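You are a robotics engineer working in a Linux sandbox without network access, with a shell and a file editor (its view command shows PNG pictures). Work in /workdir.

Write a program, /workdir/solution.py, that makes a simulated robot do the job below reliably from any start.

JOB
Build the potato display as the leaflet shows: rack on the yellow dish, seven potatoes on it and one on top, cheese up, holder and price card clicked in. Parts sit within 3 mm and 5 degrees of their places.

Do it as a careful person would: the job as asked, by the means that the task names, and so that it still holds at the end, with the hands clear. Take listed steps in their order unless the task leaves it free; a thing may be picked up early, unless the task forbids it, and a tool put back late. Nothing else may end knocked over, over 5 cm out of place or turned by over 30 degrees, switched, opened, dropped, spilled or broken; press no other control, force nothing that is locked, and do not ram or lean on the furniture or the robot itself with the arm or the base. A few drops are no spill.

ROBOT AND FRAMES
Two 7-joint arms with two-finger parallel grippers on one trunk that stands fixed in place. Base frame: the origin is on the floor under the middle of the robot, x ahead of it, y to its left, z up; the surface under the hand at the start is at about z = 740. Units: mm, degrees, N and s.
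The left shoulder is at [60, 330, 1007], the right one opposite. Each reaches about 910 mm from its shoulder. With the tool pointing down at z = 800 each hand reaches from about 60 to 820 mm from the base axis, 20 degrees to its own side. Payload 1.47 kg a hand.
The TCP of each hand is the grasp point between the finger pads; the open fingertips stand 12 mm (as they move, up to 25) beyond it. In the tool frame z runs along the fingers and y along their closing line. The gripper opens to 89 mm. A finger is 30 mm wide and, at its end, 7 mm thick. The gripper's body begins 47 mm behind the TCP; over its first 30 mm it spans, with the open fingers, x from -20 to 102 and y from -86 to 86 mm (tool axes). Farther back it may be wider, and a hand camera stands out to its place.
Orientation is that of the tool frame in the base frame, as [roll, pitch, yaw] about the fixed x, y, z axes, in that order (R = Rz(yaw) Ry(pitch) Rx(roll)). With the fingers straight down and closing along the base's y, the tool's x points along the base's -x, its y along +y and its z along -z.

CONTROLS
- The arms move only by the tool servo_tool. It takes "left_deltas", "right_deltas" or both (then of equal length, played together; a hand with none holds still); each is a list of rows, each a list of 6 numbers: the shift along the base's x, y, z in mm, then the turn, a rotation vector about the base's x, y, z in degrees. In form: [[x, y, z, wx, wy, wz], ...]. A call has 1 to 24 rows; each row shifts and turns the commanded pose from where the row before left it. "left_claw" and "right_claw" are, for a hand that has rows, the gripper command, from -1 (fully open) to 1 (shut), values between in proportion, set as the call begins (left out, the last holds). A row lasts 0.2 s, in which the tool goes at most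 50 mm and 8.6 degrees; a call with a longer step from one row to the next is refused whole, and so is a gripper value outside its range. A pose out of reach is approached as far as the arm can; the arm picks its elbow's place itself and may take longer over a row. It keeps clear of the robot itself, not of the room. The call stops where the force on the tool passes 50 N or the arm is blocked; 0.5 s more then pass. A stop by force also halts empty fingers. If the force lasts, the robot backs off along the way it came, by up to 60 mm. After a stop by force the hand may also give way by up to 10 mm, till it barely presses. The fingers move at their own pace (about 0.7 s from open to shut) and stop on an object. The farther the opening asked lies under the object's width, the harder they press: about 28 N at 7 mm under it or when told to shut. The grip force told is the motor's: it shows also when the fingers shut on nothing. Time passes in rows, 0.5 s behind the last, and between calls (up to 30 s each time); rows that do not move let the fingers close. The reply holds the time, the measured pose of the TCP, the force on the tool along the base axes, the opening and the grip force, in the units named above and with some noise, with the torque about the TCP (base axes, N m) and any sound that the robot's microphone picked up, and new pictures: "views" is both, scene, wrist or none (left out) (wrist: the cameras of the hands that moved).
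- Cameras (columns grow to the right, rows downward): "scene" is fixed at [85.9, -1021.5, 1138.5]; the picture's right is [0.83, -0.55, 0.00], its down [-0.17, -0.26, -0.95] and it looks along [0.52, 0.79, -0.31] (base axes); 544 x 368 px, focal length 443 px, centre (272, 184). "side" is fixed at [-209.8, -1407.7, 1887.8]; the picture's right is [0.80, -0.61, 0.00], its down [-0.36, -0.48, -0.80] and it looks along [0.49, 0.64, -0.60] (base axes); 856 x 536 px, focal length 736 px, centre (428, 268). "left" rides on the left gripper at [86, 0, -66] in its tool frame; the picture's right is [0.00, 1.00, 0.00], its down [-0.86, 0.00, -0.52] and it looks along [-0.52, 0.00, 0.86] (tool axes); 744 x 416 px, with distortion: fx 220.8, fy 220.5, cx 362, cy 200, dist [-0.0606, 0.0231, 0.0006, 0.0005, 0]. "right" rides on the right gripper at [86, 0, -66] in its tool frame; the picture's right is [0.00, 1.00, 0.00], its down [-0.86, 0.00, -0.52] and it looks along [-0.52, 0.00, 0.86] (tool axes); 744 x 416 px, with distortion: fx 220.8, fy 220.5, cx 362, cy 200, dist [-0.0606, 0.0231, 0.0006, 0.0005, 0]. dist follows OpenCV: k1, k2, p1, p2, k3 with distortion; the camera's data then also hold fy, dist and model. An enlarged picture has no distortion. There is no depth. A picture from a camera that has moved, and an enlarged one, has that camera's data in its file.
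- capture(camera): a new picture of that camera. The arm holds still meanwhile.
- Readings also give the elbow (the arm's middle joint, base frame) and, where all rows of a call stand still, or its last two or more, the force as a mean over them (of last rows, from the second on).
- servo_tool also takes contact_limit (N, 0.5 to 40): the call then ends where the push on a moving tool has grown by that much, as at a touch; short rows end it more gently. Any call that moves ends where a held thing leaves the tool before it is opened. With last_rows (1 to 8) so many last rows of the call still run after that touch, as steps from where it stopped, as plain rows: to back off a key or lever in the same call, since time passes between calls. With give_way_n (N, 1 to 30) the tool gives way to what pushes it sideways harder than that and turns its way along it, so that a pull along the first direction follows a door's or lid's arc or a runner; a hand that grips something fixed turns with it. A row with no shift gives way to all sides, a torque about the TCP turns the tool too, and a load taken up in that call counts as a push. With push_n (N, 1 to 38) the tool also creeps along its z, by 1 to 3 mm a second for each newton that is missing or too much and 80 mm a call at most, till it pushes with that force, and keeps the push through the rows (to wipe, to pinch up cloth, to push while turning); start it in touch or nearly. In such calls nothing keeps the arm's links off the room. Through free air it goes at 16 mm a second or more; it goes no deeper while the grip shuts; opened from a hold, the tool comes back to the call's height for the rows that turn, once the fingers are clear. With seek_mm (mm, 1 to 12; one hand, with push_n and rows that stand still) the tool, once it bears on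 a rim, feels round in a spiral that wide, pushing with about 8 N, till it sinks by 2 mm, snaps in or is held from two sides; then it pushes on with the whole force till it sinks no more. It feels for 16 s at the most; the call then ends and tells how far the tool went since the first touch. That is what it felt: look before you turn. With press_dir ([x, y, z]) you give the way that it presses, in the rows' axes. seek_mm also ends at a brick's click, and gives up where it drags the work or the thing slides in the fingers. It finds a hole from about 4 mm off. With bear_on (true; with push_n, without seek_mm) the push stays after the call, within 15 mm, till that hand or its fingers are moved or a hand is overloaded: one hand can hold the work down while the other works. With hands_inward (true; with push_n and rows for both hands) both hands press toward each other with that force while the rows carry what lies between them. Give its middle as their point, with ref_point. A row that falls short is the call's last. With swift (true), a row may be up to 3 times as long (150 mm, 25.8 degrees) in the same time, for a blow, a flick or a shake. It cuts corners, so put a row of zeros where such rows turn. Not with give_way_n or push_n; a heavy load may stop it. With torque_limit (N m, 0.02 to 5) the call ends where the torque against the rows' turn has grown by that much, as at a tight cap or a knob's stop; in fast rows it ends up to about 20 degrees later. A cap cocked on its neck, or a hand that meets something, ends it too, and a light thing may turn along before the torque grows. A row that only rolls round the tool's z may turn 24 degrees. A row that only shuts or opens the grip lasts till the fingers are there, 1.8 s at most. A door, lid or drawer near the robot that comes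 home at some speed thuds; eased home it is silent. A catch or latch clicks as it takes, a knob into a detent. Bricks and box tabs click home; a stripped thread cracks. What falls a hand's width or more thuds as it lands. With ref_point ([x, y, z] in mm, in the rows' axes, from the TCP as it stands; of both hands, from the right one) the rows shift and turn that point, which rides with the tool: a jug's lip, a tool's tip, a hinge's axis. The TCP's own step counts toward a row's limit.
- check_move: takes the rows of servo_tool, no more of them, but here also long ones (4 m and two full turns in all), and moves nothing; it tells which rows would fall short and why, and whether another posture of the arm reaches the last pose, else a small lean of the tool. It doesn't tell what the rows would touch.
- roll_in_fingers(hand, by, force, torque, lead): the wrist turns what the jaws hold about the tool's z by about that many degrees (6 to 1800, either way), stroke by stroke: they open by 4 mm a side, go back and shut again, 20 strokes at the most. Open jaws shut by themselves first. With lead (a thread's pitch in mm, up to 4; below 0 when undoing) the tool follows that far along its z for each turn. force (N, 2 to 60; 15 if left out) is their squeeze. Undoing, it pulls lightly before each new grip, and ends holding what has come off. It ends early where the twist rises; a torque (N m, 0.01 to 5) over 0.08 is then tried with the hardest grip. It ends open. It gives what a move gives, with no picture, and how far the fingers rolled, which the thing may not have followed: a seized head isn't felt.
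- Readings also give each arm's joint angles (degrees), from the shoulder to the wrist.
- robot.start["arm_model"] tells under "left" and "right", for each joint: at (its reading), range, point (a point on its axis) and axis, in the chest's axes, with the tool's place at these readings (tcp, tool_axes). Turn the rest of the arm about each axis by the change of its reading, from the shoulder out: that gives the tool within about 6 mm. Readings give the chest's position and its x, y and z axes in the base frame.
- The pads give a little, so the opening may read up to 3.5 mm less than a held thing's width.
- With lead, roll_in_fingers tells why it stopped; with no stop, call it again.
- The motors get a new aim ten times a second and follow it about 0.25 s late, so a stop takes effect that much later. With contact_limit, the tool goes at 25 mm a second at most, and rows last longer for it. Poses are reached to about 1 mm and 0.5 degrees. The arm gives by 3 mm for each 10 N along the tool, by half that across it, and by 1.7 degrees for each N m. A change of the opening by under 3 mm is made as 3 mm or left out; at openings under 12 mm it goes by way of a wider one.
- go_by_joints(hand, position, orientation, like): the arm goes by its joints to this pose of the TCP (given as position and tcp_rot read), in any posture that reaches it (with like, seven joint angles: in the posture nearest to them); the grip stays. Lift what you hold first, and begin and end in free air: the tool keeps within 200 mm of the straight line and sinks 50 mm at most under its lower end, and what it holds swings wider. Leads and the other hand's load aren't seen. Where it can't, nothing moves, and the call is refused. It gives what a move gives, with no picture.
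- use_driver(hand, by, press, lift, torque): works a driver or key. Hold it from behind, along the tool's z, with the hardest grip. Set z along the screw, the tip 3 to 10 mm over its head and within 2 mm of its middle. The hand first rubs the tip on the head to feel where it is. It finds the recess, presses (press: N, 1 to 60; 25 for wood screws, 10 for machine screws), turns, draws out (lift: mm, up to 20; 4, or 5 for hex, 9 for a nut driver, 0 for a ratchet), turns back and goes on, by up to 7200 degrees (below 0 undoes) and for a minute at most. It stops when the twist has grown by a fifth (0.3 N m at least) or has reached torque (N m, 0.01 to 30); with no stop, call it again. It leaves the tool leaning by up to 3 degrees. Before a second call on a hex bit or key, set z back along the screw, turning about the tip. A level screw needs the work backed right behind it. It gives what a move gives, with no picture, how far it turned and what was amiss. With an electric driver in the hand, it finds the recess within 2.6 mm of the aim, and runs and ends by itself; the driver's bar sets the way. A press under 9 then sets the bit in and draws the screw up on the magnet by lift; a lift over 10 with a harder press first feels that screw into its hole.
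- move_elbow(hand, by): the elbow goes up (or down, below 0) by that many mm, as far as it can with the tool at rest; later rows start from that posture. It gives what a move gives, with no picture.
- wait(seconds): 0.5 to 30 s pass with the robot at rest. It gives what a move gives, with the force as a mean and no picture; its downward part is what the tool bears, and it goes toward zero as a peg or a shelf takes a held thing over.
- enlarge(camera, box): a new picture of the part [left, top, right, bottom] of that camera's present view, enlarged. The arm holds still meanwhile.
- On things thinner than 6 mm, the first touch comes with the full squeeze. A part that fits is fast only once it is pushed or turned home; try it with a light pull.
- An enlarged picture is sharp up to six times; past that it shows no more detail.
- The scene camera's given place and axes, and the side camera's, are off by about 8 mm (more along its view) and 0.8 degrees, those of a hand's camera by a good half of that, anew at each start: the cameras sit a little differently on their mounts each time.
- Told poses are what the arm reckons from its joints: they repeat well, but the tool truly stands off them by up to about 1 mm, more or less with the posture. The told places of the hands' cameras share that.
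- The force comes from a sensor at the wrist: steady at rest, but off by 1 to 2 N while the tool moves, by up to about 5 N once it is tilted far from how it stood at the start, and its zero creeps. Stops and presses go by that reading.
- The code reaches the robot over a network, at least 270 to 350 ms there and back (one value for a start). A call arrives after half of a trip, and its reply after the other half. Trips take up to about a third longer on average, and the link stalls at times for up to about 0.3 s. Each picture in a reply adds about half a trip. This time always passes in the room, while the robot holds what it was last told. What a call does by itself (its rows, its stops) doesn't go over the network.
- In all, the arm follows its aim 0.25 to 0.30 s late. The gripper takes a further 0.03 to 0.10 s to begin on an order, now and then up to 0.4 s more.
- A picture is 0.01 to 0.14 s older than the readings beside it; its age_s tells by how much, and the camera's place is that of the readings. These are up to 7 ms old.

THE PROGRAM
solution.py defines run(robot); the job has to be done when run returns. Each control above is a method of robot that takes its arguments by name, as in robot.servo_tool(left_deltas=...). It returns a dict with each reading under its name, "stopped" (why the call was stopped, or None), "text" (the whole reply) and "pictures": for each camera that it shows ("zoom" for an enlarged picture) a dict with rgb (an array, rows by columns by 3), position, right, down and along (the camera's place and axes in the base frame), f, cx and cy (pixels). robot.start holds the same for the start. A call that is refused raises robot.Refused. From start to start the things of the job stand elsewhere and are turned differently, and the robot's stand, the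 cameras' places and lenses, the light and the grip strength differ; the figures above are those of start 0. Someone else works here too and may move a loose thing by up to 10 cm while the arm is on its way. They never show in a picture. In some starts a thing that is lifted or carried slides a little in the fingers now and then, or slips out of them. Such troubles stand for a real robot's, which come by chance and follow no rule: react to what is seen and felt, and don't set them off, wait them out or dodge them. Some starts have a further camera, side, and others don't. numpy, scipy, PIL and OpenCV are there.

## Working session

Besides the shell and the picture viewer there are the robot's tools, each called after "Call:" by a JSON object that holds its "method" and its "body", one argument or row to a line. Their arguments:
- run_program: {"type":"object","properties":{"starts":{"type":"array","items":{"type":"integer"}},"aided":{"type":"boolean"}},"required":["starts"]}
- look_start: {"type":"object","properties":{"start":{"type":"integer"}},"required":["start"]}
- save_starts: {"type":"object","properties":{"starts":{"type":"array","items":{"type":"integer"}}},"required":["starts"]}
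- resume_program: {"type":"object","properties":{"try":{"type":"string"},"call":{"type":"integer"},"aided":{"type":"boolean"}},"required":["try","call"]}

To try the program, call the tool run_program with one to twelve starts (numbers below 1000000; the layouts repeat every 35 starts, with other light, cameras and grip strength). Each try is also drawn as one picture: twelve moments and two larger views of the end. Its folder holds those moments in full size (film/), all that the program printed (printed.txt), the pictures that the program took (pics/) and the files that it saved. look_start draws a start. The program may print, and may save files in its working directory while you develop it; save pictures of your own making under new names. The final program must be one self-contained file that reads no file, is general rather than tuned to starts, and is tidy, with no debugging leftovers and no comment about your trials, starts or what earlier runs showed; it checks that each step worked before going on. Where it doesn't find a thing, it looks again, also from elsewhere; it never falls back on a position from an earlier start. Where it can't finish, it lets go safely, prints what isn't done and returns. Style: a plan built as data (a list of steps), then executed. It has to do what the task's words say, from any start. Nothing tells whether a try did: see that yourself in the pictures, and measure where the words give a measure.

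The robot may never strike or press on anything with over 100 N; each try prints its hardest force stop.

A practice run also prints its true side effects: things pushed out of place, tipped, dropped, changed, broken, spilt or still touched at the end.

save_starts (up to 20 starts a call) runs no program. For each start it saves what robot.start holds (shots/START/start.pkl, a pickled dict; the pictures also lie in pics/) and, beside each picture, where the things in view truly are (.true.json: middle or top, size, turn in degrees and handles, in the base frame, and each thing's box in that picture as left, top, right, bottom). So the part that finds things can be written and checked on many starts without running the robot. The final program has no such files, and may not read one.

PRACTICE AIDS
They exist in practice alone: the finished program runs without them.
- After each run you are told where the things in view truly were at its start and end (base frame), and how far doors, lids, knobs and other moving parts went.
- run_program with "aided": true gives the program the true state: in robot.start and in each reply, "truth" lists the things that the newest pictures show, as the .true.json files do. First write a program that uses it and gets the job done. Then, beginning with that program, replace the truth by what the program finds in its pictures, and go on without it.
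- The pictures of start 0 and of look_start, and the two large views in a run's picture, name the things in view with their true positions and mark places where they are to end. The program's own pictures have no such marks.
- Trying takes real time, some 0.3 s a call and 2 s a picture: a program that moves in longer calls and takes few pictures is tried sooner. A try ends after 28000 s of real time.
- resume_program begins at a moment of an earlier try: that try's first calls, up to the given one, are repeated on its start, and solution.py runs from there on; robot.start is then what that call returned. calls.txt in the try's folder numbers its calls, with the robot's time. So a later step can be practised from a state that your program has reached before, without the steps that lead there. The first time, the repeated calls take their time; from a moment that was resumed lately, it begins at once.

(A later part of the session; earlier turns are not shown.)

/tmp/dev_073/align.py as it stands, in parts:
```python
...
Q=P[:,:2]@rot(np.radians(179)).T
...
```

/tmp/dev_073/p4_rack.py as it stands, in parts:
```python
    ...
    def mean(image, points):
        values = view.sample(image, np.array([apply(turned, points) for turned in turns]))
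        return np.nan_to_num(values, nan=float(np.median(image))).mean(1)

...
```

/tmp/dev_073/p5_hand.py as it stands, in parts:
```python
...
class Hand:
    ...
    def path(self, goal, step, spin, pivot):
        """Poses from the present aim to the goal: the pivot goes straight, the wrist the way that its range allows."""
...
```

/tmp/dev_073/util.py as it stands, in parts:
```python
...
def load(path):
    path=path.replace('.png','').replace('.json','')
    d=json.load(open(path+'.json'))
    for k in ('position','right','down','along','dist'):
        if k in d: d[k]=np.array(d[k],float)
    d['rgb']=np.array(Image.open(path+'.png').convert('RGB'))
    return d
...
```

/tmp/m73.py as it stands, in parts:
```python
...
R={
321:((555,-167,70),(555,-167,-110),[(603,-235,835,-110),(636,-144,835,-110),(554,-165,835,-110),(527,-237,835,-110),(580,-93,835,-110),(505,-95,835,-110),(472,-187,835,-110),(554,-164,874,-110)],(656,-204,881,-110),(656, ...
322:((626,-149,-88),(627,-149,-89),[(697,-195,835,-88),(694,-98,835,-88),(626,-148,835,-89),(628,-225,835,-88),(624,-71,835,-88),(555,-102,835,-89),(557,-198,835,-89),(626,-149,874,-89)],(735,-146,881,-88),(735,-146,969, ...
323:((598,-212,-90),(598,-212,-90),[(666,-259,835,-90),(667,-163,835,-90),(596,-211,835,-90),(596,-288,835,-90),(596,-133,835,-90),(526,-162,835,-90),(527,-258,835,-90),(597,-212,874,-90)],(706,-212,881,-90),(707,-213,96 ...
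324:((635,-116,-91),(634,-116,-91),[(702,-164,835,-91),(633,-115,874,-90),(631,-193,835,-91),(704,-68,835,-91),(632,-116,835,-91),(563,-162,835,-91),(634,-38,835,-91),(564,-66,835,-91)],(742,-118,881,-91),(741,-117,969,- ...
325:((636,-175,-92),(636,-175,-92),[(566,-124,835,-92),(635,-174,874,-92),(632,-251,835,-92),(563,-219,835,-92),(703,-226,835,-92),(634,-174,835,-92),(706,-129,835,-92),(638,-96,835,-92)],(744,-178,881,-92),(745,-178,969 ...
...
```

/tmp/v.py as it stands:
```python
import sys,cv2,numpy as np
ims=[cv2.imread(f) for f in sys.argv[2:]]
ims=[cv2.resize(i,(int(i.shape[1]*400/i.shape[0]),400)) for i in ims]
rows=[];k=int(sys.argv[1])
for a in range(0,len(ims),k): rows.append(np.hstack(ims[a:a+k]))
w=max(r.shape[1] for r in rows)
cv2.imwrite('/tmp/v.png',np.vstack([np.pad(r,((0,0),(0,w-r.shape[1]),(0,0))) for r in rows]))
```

View /tmp/v.png

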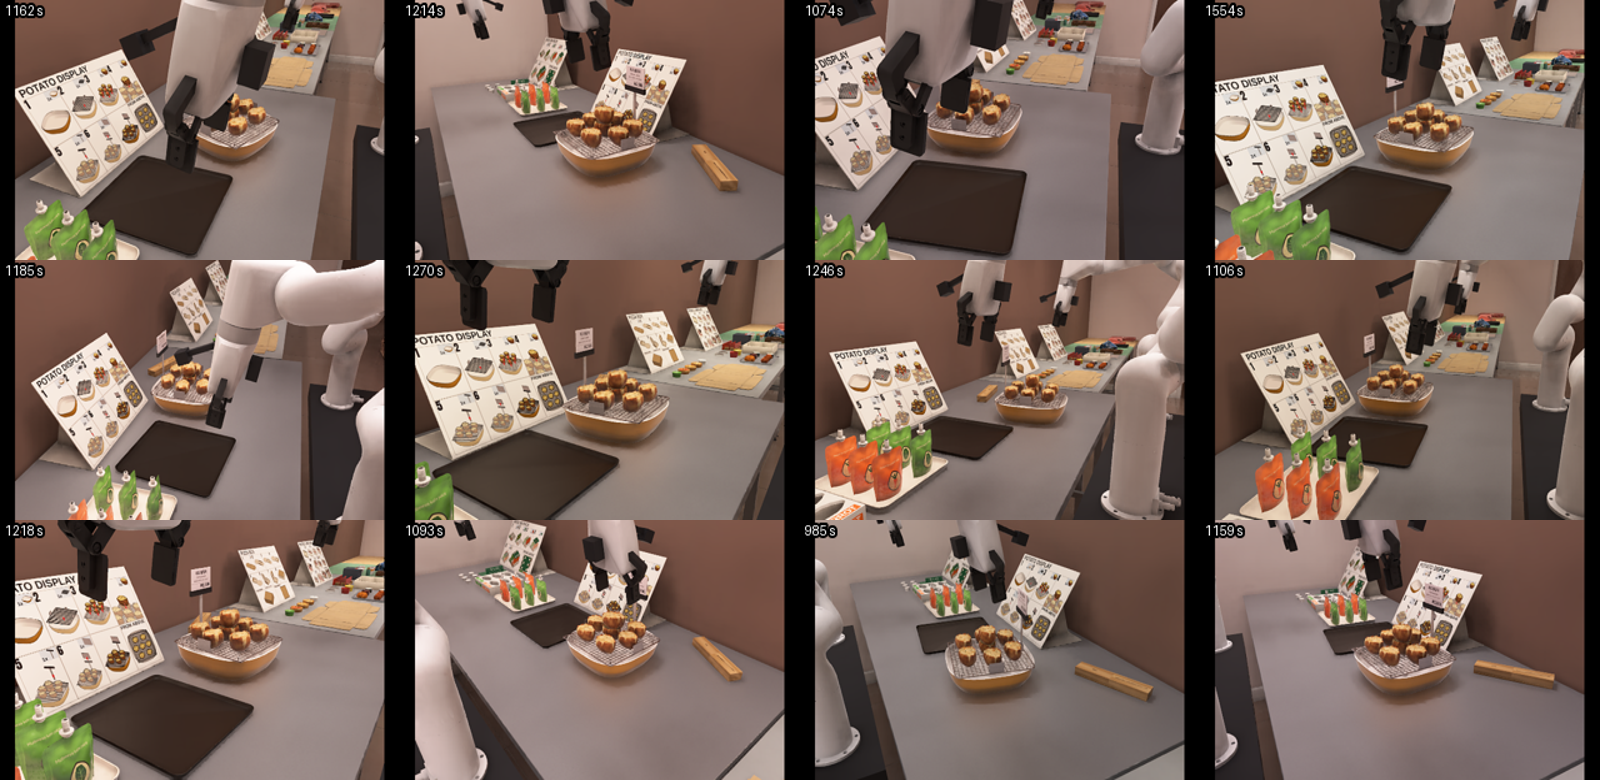

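```bash
cd /workdir/dev; cat >> /tmp/m73.py <<'E'
E_=[];Q=[]
for s,(d,r,ps,h,c) in R.items():
    a=np.radians(np.mean([r[2]]*2+[p[3] for p in ps])); M=np.array([[np.cos(a),np.sin(a)],[-np.sin(a),np.cos(a)]])
    for p in ps:
        l=M@(np.array(p[:2])-r[:2]); q=min(P,key=lambda q:np.linalg.norm(l-q)); E_.append(l-q); Q.append(np.linalg.norm(q))
E_=np.array(E_); print('mean',E_.mean(0).round(2),'std',E_.std(0).round(2),'rounding alone ~',np.sqrt(2/12+np.mean(np.square(np.radians(1)*np.array(Q)))/12/2).round(2))
E
python3 /tmp/m73.py | tail -1; cat leaf.py | head -40; echo ----; cat align.py | head -60; ls ../start0 ../start0/pics; cat ../start0/pics/000_scene.json | head -c 1200
```

```text
mean [-1.05 -1.53] std [0.65 0.56] rounding alone ~ 0.48
from util import *
from scipy.optimize import least_squares
from scipy.ndimage import map_coordinates, gaussian_filter
d='../runs/003_start0/'
ps=[load(d+n) for n in ['leaf2','leaf3_0','leaf3_1','leaf3_2','leaf3_3']]
p1=load(d+'leaf1')
# rough: rack frame corners in leaf1 (image upside down). rack x to the right of the leaflet, y up
src=np.array([[1249-744,93],[1038-744,100],[1044-744,307],[1252-744,301]],float)
dst=np.array([[-117.5,-117.5],[117.5,-117.5],[117.5,117.5],[-117.5,117.5]])
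n=(src-[p1['cx'],p1['cy']])/p1['f']
H=cv2.getPerspectiveTransform(dst.astype('f4'),n.astype('f4'))
S=5; E=145
def rect(H):
    xs=np.arange(-E*S,E*S+1)/S; X,Y=np.meshgrid(xs,-xs)
    q=np.stack([X,Y,np.ones_like(X)],-1)@H.T; q=q[...,:2]/q[...,2:]
    acc=np.zeros(X.shape+(3,)); w=np.zeros(X.shape)
    for p in ps:
        u=(q[...,0]*p['f']+p['cx']-0.5).astype('f4'); v=(q[...,1]*p['f']+p['cy']-0.5).astype('f4')
        m=(u>1)&(u<742)&(v>1)&(v<414)
        acc+=cv2.remap(p['rgb'],u,v,cv2.INTER_CUBIC)*m[...,None]; w+=m
    return (acc/np.maximum(w,1)[...,None]).astype('u1')
im=rect(H); Image.fromarray(im).save('../pics/a.png'); np.save('leafH0.npy',H)
for p in ps: print(p['f'],p['cx'],p['cy'])
P=232/19
g=(np.arange(18)-8.5)*P
for it in range(4):
    im=rect(H); G=gaussian_filter(im.astype(float).mean(2),2.5)
    yel=(im[...,0].astype(int)-im[...,2]>70)
    yel=cv2.dilate(yel.astype('u1'),np.ones((71,71)))>0
    A=[];Bq=[]
    for x in g:
        for y in g:
            u=int(round((x+E)*S)); v=int(round((E-y)*S))
            if yel[v,u] or max(abs(x),abs(y))>100 : continue
            w=G[v-22:v+23,u-22:u+23]
            def cen(pr):
                i=np.argmin(pr[1:-1])+1; a,b,c=pr[i-1:i+2]; return i+0.5*(a-c)/(a-2*b+c)-22
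            A.append((x,y)); Bq.append(((u+cen(w.mean(0)))/S-E, E-(v+cen(w.mean(1)))/S))
    A=np.array(A);Bq=np.array(Bq)
    M,inl=cv2.findHomography(A,Bq,cv2.RANSAC,0.4)
----
from util import *
from scipy.ndimage import map_coordinates, gaussian_filter
from scipy.optimize import minimize
b=np.load('bundle.npz'); P=b['P']-[476,61,0]; area=b['area']
im=np.array(Image.open('leaf_rect.png')).astype(float); S=5;E=145
D=gaussian_filter(np.clip(1-im[...,0]/190,0,1),1.5)
rot=lambda a:np.array([[np.cos(a),-np.sin(a)],[np.sin(a),np.cos(a)]])
Q=P[:,:2]@rot(np.radians(179)).T
inner=(Q[:,0]/24)**2+(Q[:,1]/16.5)**2<1
res=[]
for x,y in [(-47.4,69),(47.4,69),(-76,0),(0,0),(76,0),(-47.4,-69),(47.4,-69)]:
    def f(v):
        q=(1+v[3]/100)*Q[inner]@rot(np.radians(v[2])).T+v[:2]+[x,y]
        return -(map_coordinates(D,[(E-q[:,1])*S,(q[:,0]+E)*S],order=1)*np.minimum(area[inner],3)).sum()
    best=min(((f(np.array([a,c,t,0])),a,c,t) for a in np.arange(-4,4,.5) for c in np.arange(-4,4,.5) for t in (-3,0,3)))
    r=minimize(f,[*best[1:],0],method='Nelder-Mead',options=dict(initial_simplex=np.array([*best[1:],0])+np.r_[np.zeros((1,4)),np.eye(4)*.5])); print(x,y,r.x.round(2),round(r.fun,1)); res.append(r.x)
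v=np.mean(res,0); print(v)
q=Q@rot(np.radians(v[2])).T+v[:2]
out=cv2.resize(im[(E-35)*S:(E+35)*S,(E-40)*S:(E+40)*S].astype('u1'),None,fx=3,fy=3,interpolation=cv2.INTER_CUBIC)
for (x,y),a in zip(q,area): cv2.circle(out,(int((x+40)*15+1),int((35-y)*15+1)),int(15*np.sqrt(a/np.pi)),(0,0,255),2)
Image.fromarray(out).save('../pics/a.png')
np.save('model.npy',np.c_[q,P[:,2]-785,area,b['cnt'],b['rm']])
../start0:
pics

../start0/pics:
000_left.json
000_left.png
000_right.json
000_right.png
000_scene.json
000_scene.png
000_side.json
000_side.png
{"position": [85.9, -1021.5, 1138.5], "right": [0.835, -0.5502, 0.0], "down": [-0.1723, -0.2615, -0.9497], "along": [0.5226, 0.793, -0.3132], "f": 443.2, "cx": 272.0, "cy": 184.0, "age_s": 0.101}
```

```bash
cd /workdir/dev; cat > /tmp/o.py <<'E'
import glob,re,numpy as np
E=[]
for f in glob.glob('../runs/0[5-7][0-9]_start*/log.txt'):
    for l in open(f):
        m=re.search(r'OFF potatosits (\[.*\]) True',l)
        if m: E.append(eval(m.group(1))[:2])
E=np.array(E); print(len(E),'camera-measured, accepted: mean',E.mean(0).round(2),'std',E.std(0).round(2))
for name,o in (('leaflet origin',(0,0)),('box middle',(-0.7,-1.6))):
    d=np.linalg.norm(E+o,axis=1); print(name,np.percentile(d,[50,90,99,100]).round(2),(d>3).mean())
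E
python3 /tmp/o.py; for s in 321 324 325 327; do echo "== $s"; ls ../runs/073_start$s/pics | wc -l; ls ../runs/073_start$s/film | tr '\n' ' '; echo; done; ls ../runs/073_start325/pics | head -40 | tr '\n' ' '
```

```text
1490 camera-measured, accepted: mean [-0.17  0.12] std [0.49 0.41]
leaflet origin [0.57 1.03 1.36 1.5 ] 0.0
box middle [1.77 2.32 2.82 3.22] 0.0026845637583892616
== 321
278
00_0s.png 01_37s.png 02_86s.png 03_133s.png 04_190s.png 05_265s.png 06_406s.png 07_560s.png 08_689s.png 09_809s.png 10_999s.png 11_1162s.png 
== 324
366
00_0s.png 01_48s.png 02_98s.png 03_153s.png 04_242s.png 05_375s.png 06_516s.png 07_676s.png 08_832s.png 09_1027s.png 10_1265s.png 11_1554s.png 
== 325
282
00_0s.png 01_37s.png 02_84s.png 03_127s.png 04_203s.png 05_283s.png 06_435s.png 07_599s.png 08_742s.png 09_867s.png 10_1068s.png 11_1185s.png 
== 327
314
00_0s.png 01_48s.png 02_82s.png 03_136s.png 04_196s.png 05_304s.png 06_419s.png 07_605s.png 08_711s.png 09_876s.png 10_1025s.png 11_1246s.png 
000_left.json 000_left.png 000_right.json 000_right.png 000_scene.json 000_scene.png 000_side.json 000_side.png 007_left.json 007_left.png 011_left.json 011_left.png 013_zoom.json 013_zoom.png 018_zoom.json 018_zoom.png 024_zoom.json 024_zoom.png 029_zoom.json 029_zoom.png 034_zoom.json 034_zoom.png 040_zoom.json 040_zoom.png 045_left.json 045_left.png 047_zoom.json 047_zoom.png 054_zoom.json 054_zoom.png 060_zoom.json 060_zoom.png 065_zoom.json 065_zoom.png 070_zoom.json 070_zoom.png 076_zoom.json 076_zoom.png 081_right.json 081_right.png 
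```

```bash
cd /workdir/dev; cat > /tmp/ev.py <<'E'
import glob,json,os,re
for s in (321,324,325,327):
    d=f'../runs/073_start{s}'
    calls=[l.split() for l in open(d+'/calls.txt') if l[0].isdigit()]
    pics=sorted((int(os.path.basename(f).split('_')[0]),f) for f in glob.glob(d+'/pics/*.json'))
    row=[]
    for n,f in pics:
        if n==0: continue
        p=json.load(open(f)); x,y,z=p['position']; k=os.path.basename(f).split('_')[1][0]
        row.append(f'{n}{k}({x:.0f},{y:.0f},{z:.0f})')
    keep=[r for r in row if 60<int(re.match(r'\d+',r).group())<(130 if s==321 else 470 if s==327 else 330)]
    print(s,' '.join(keep)); print()
E
python3 /tmp/ev.py
```

```text
321 65z(577,95,1060) 70z(528,173,971) 76z(511,153,913) 81r(599,-381,1221) 84z(610,-157,1122) 89z(648,-169,1121) 93r(600,-380,1221) 96z(665,-488,1091) 101r(652,-601,898) 114r(600,-379,1218) 118z(640,-566,1090) 122r(625,-674,896)

324 61z(588,43,971) 66z(570,133,1058) 71z(520,210,971) 77z(504,188,913) 82r(598,-378,1220) 85z(681,-114,1121) 91r(598,-378,1220) 94z(597,-456,1090) 99r(590,-562,894) 108r(714,-235,938) 117r(715,-238,921) 132z(671,-118,1116) 136r(716,-236,950) 144r(719,-235,940) 153r(719,-236,920) 168z(673,-115,1120) 172r(721,-233,950) 180r(718,-235,941) 189r(718,-237,921) 201z(672,-117,1120) 204r(599,-380,1220) 207z(645,-513,1128) 212r(747,-423,942) 223z(550,-429,1127) 228l(562,197,1214) 230z(562,197,1214) 235z(604,125,897) 250r(703,-80,961) 252z(703,-80,961) 267z(673,-117,1120) 269z(673,-117,1120) 273l(562,198,1215) 275z(562,198,1215) 280z(600,198,901) 299l(563,198,1214) 301z(563,198,1214) 307z(608,125,897) 329z(672,-116,1119)

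325 65z(516,101,1058) 70z(466,178,970) 76z(448,155,912) 81r(600,-380,1218) 84z(675,-164,1119) 88r(601,-380,1219) 92z(624,-524,1088) 98r(491,-634,896) 108r(726,-60,940) 117r(724,-58,926) 132z(675,-172,1121) 136r(601,-379,1220) 139z(719,-394,1128) 144r(853,-398,946) 155z(697,-371,1127) 160l(524,153,1215) 162z(524,153,1215) 168z(553,77,899) 191z(674,-173,1121) 193z(674,-173,1121) 197z(674,-173,1121) 201l(523,152,1214) 203z(523,152,1214) 208z(656,137,900) 229z(675,-173,1121) 233l(525,152,1214) 235z(525,152,1214) 241z(441,81,896) 255r(701,-309,964) 257z(701,-309,964) 272z(675,-173,1121) 274z(675,-173,1121) 279l(524,152,1214) 281z(524,152,1214) 286z(574,60,900) 303l(524,153,1215) 305z(524,153,1215) 310z(440,84,896) 324r(702,-212,962) 326z(702,-212,962)

327 65z(570,72,1058) 69z(523,151,970) 76z(506,130,912) 81r(601,-381,1219) 84z(587,-182,1121) 88z(564,-178,1120) 91r(600,-381,1219) 95z(551,-512,1089) 100r(491,-657,896) 108r(572,-283,941) 117r(572,-282,923) 132z(562,-176,1121) 136r(599,-379,1220) 139z(639,-403,1127) 144r(752,-325,946) 156z(584,-375,1127) 160l(569,142,1213) 162z(569,143,1213) 168z(604,62,900) 183r(532,-129,962) 185z(532,-129,962) 200z(562,-175,1120) 202z(562,-175,1120) 207l(569,143,1213) 209z(569,143,1213) 215z(603,139,900) 229r(517,-33,961) 231z(517,-33,961) 246z(562,-177,1121) 248z(562,-177,1121) 253l(568,143,1213) 255z(568,142,1213) 261z(702,59,900) 283z(563,-176,1120) 285z(563,-176,1120) 288z(563,-176,1120) 293l(568,142,1214) 295z(568,142,1214) 299z(601,228,900) 320z(563,-176,1120) 324l(567,142,1215) 326z(567,142,1215) 331z(612,68,899) 345r(488,-338,962) 347z(488,-338,961) 362z(563,-175,1120) 364z(563,-175,1120) 369l(567,142,1215) 371z(567,142,1215) 375z(772,61,926) 392l(568,143,1215) 394z(568,143,1215) 399z(613,66,898) 413r(479,-262,963) 415z(479,-262,963)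 428z(563,-176,1121) 430z(563,-176,1121) 434l(568,142,1214) 436z(568,142,1214) 440z(700,239,899) 459l(568,142,1214) 461z(568,142,1214) 466z(612,68,901)
```

```bash
cd /workdir/runs; python3 /tmp/v.py 3 073_start325/pics/160_left.png 073_start325/pics/201_left.png 073_start321/pics/093_right.png 073_start327/pics/253_left.png 073_start327/pics/293_left.png 073_start321/pics/114_right.png; cp /tmp/v.png /tmp/v1.png; cd ../dev; cat > /tmp/ev2.py <<'E'
import glob,json,os,re
for s,lo,hi in ((324,300,760),(327,430,640)):
    d=f'../runs/073_start{s}'
    pics=sorted((int(os.path.basename(f).split('_')[0]),f) for f in glob.glob(d+'/pics/*.json'))
    print(s,' '.join('%d%s(%.0f,%.0f,%.0f)'%(n,os.path.basename(f).split('_')[1][0],*json.load(open(f))['position']) for n,f in pics if lo<=n<=hi)); print()
E
python3 /tmp/ev2.py
```

```text
324 301z(563,198,1214) 307z(608,125,897) 329z(672,-116,1119) 331z(672,-116,1119) 334z(672,-116,1119) 339l(563,198,1214) 341z(563,198,1214) 343z(563,198,1214) 347z(706,128,900) 367z(672,-116,1119) 372l(563,198,1214) 374z(563,198,1214) 379z(479,140,893) 393r(706,17,960) 395z(706,17,960) 410z(672,-116,1120) 412z(672,-116,1120) 417l(563,197,1214) 419z(563,197,1214) 421z(563,197,1214) 425z(592,290,900) 444l(562,198,1214) 446z(562,198,1214) 451z(479,141,892) 465r(631,-277,961) 467z(631,-277,961) 482z(671,-116,1121) 484z(671,-116,1121) 488l(563,198,1213) 490z(563,198,1213) 492z(563,198,1213) 496z(697,204,900) 515l(562,198,1215) 517z(562,198,1215) 522z(478,140,894) 536r(630,-200,959) 538z(630,-200,959) 552z(673,-115,1119) 554z(673,-115,1119) 559l(563,198,1215) 561z(563,198,1215) 563z(563,198,1215) 568z(629,113,900) 586l(564,199,1215) 588z(564,199,1215) 593z(481,139,893) 606r(631,-124,959) 609z(631,-124,959) 622z(673,-117,1121) 624z(673,-117,1121) 628l(563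,199,1215) 630z(563,199,1215) 632z(563,199,1215) 636z(691,307,901) 655l(563,199,1215) 657z(563,199,1215) 662z(479,136,894) 676r(563,-79,958) 678z(563,-79,958) 694z(672,-117,1118) 696z(672,-117,1118) 700z(565,-78,970) 714r(562,-78,958) 716z(562,-78,958) 726z(673,-116,1119) 728z(673,-116,1119) 732l(562,198,1215) 734z(562,198,1215) 736z(562,198,1215) 740z(768,216,926) 759l(562,198,1215)

327 430z(563,-176,1121) 434l(568,142,1214) 436z(568,142,1214) 440z(700,239,899) 459l(568,142,1214) 461z(568,142,1214) 466z(612,68,901) 488z(563,-176,1121) 490z(563,-176,1121) 493z(563,-176,1121) 498l(568,142,1215) 500z(568,142,1215) 505z(624,59,899) 517r(445,-14,962) 519z(445,-14,962) 529z(563,-176,1120) 531z(563,-176,1120) 535l(568,141,1214) 537z(568,141,1214) 541z(773,144,925) 560l(568,143,1214) 562z(568,143,1214) 569z(611,67,898) 580r(392,-148,961) 582z(392,-148,961) 596z(562,-177,1120) 598z(562,-177,1120) 603l(568,142,1215) 605z(568,142,1215) 607z(568,142,1215) 609z(568,142,1215) 613z(609,55,900) 632l(569,142,1215) 634z(569,142,1215) 639z(611,68,899)
```

View /tmp/v1.png

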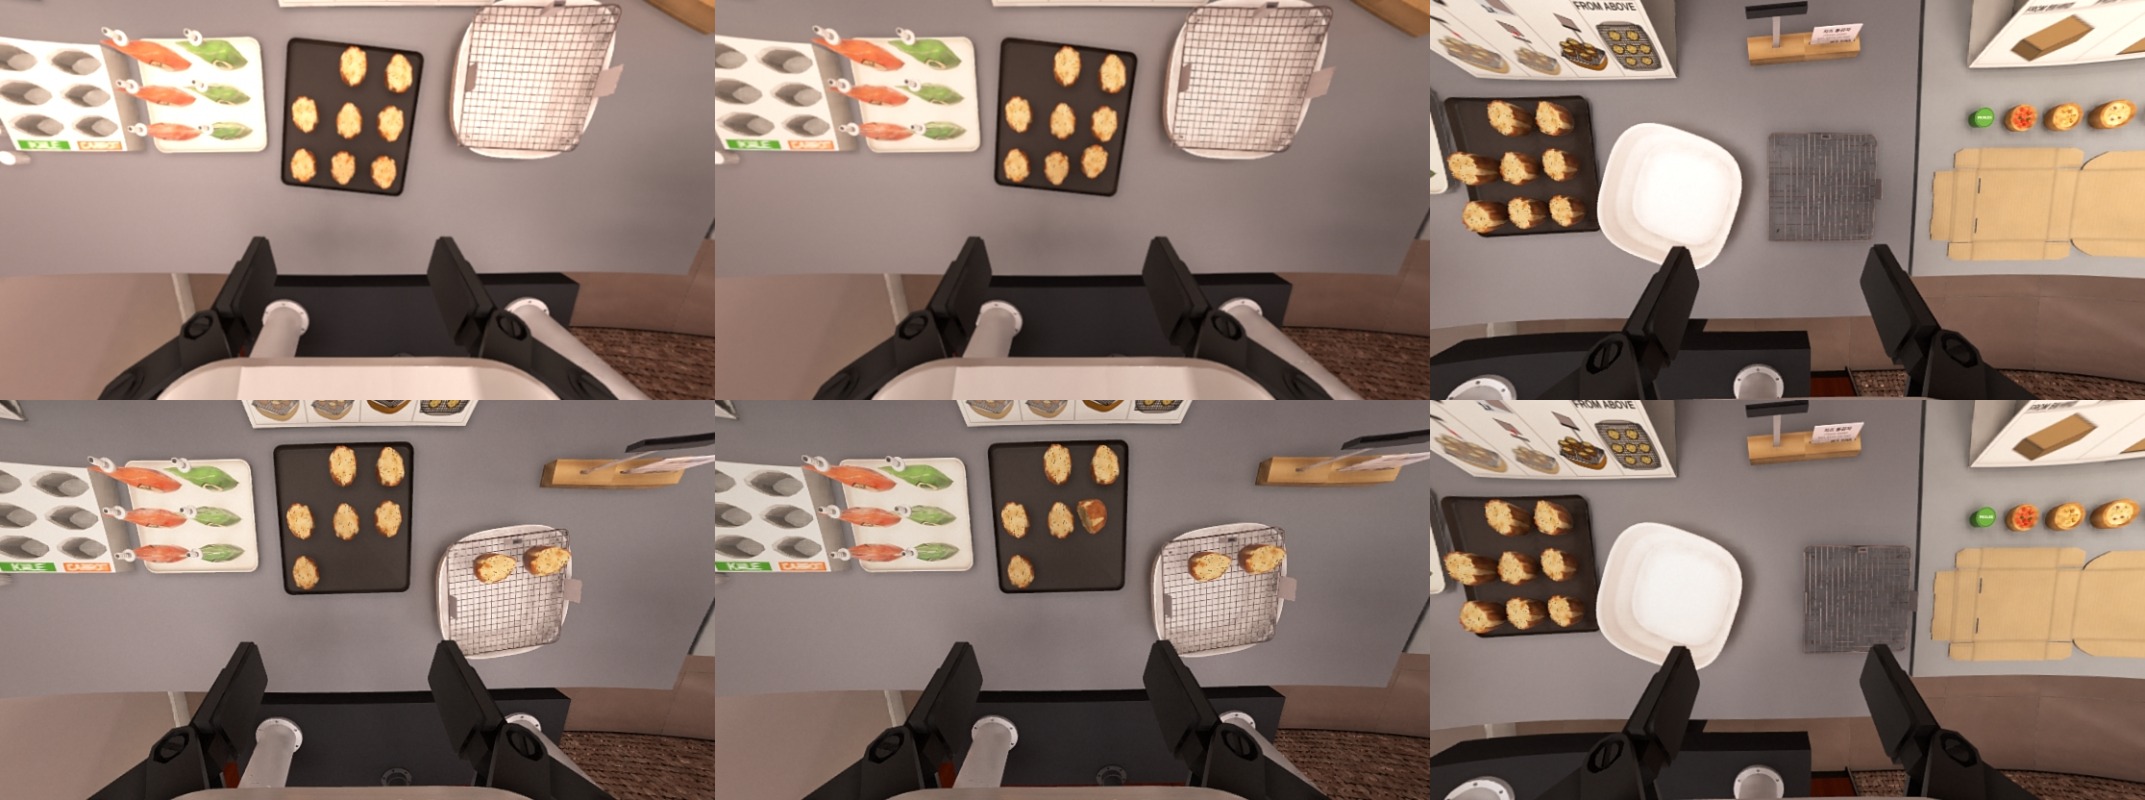

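```bash
cd /workdir/runs; python3 /tmp/v.py 2 073_start324/pics/299_left.png 073_start324/pics/339_left.png 073_start327/pics/459_left.png 073_start327/pics/498_left.png; cd /workdir; python3 -c "import solution; print(len(solution.PLAN), 'steps')"; rm -rf __pycache__; grep -n -i -E "open\(|\.load\(|pickle|truth|aided|imwrite|\.save\(|debug|trial|TODO|start [0-9]" solution.py; grep -n "print(" solution.py; grep -n "^import\|^from" solution.py; md5sum solution.py
```

```text
27 steps
427:            trial = moved(change)
428:            return np.concatenate([((view.project(apply(trial, points)) - pixels) * normal).sum(1)
2242:            print(f'{step.name}: {trouble}')
2255:    print('Not done: ' + '; '.join(undone) if undone else 'The potato display is built.')
7:import collections
8:import contextlib
9:import itertools
11:import cv2
12:import numpy as np
13:from numpy.linalg import inv, norm
14:from scipy.ndimage import gaussian_filter1d
15:from scipy.optimize import least_squares
16:from scipy.spatial import cKDTree
17:from scipy.spatial.transform import Rotation
e71010c6961c02924fa4244247eda757  solution.py
```

View /tmp/v.png

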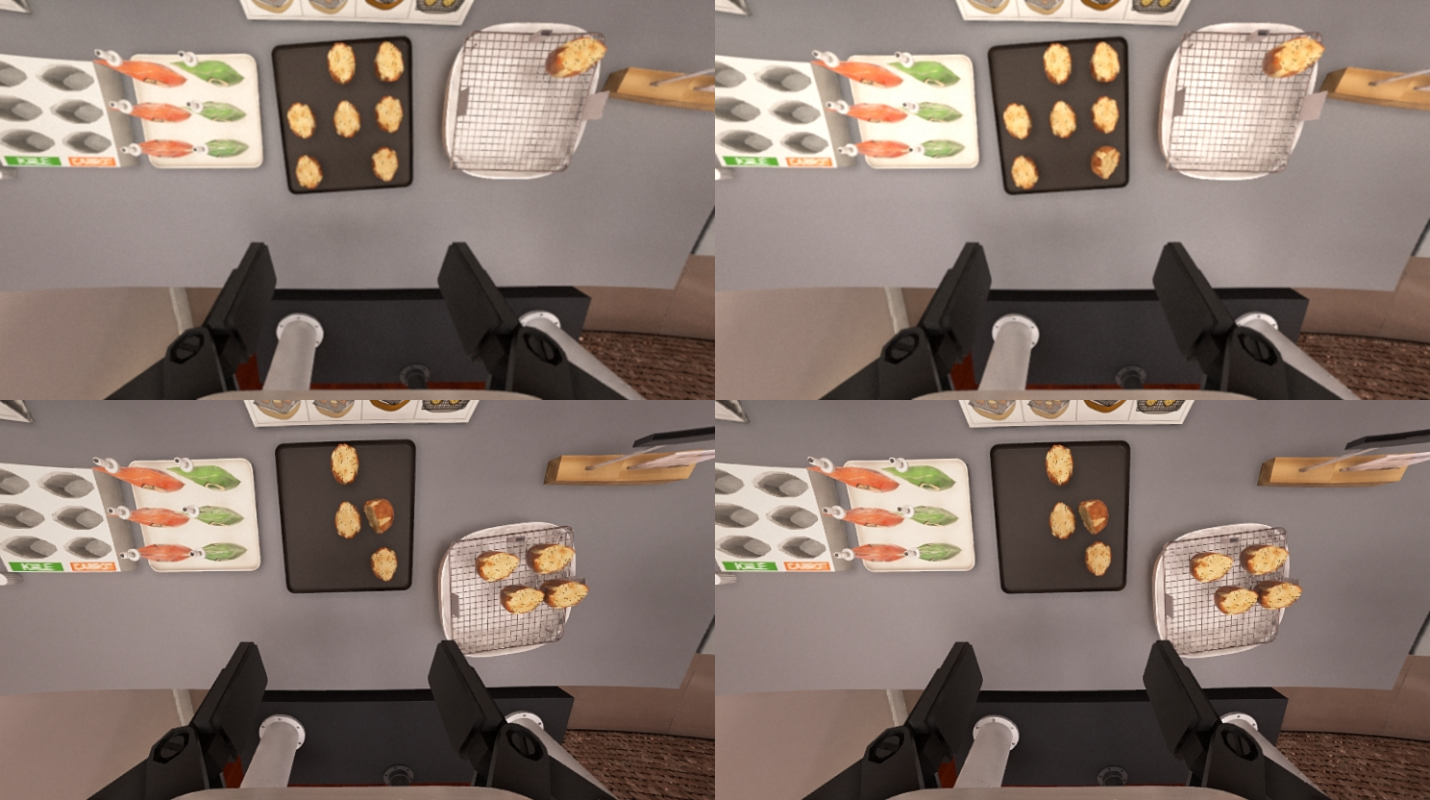

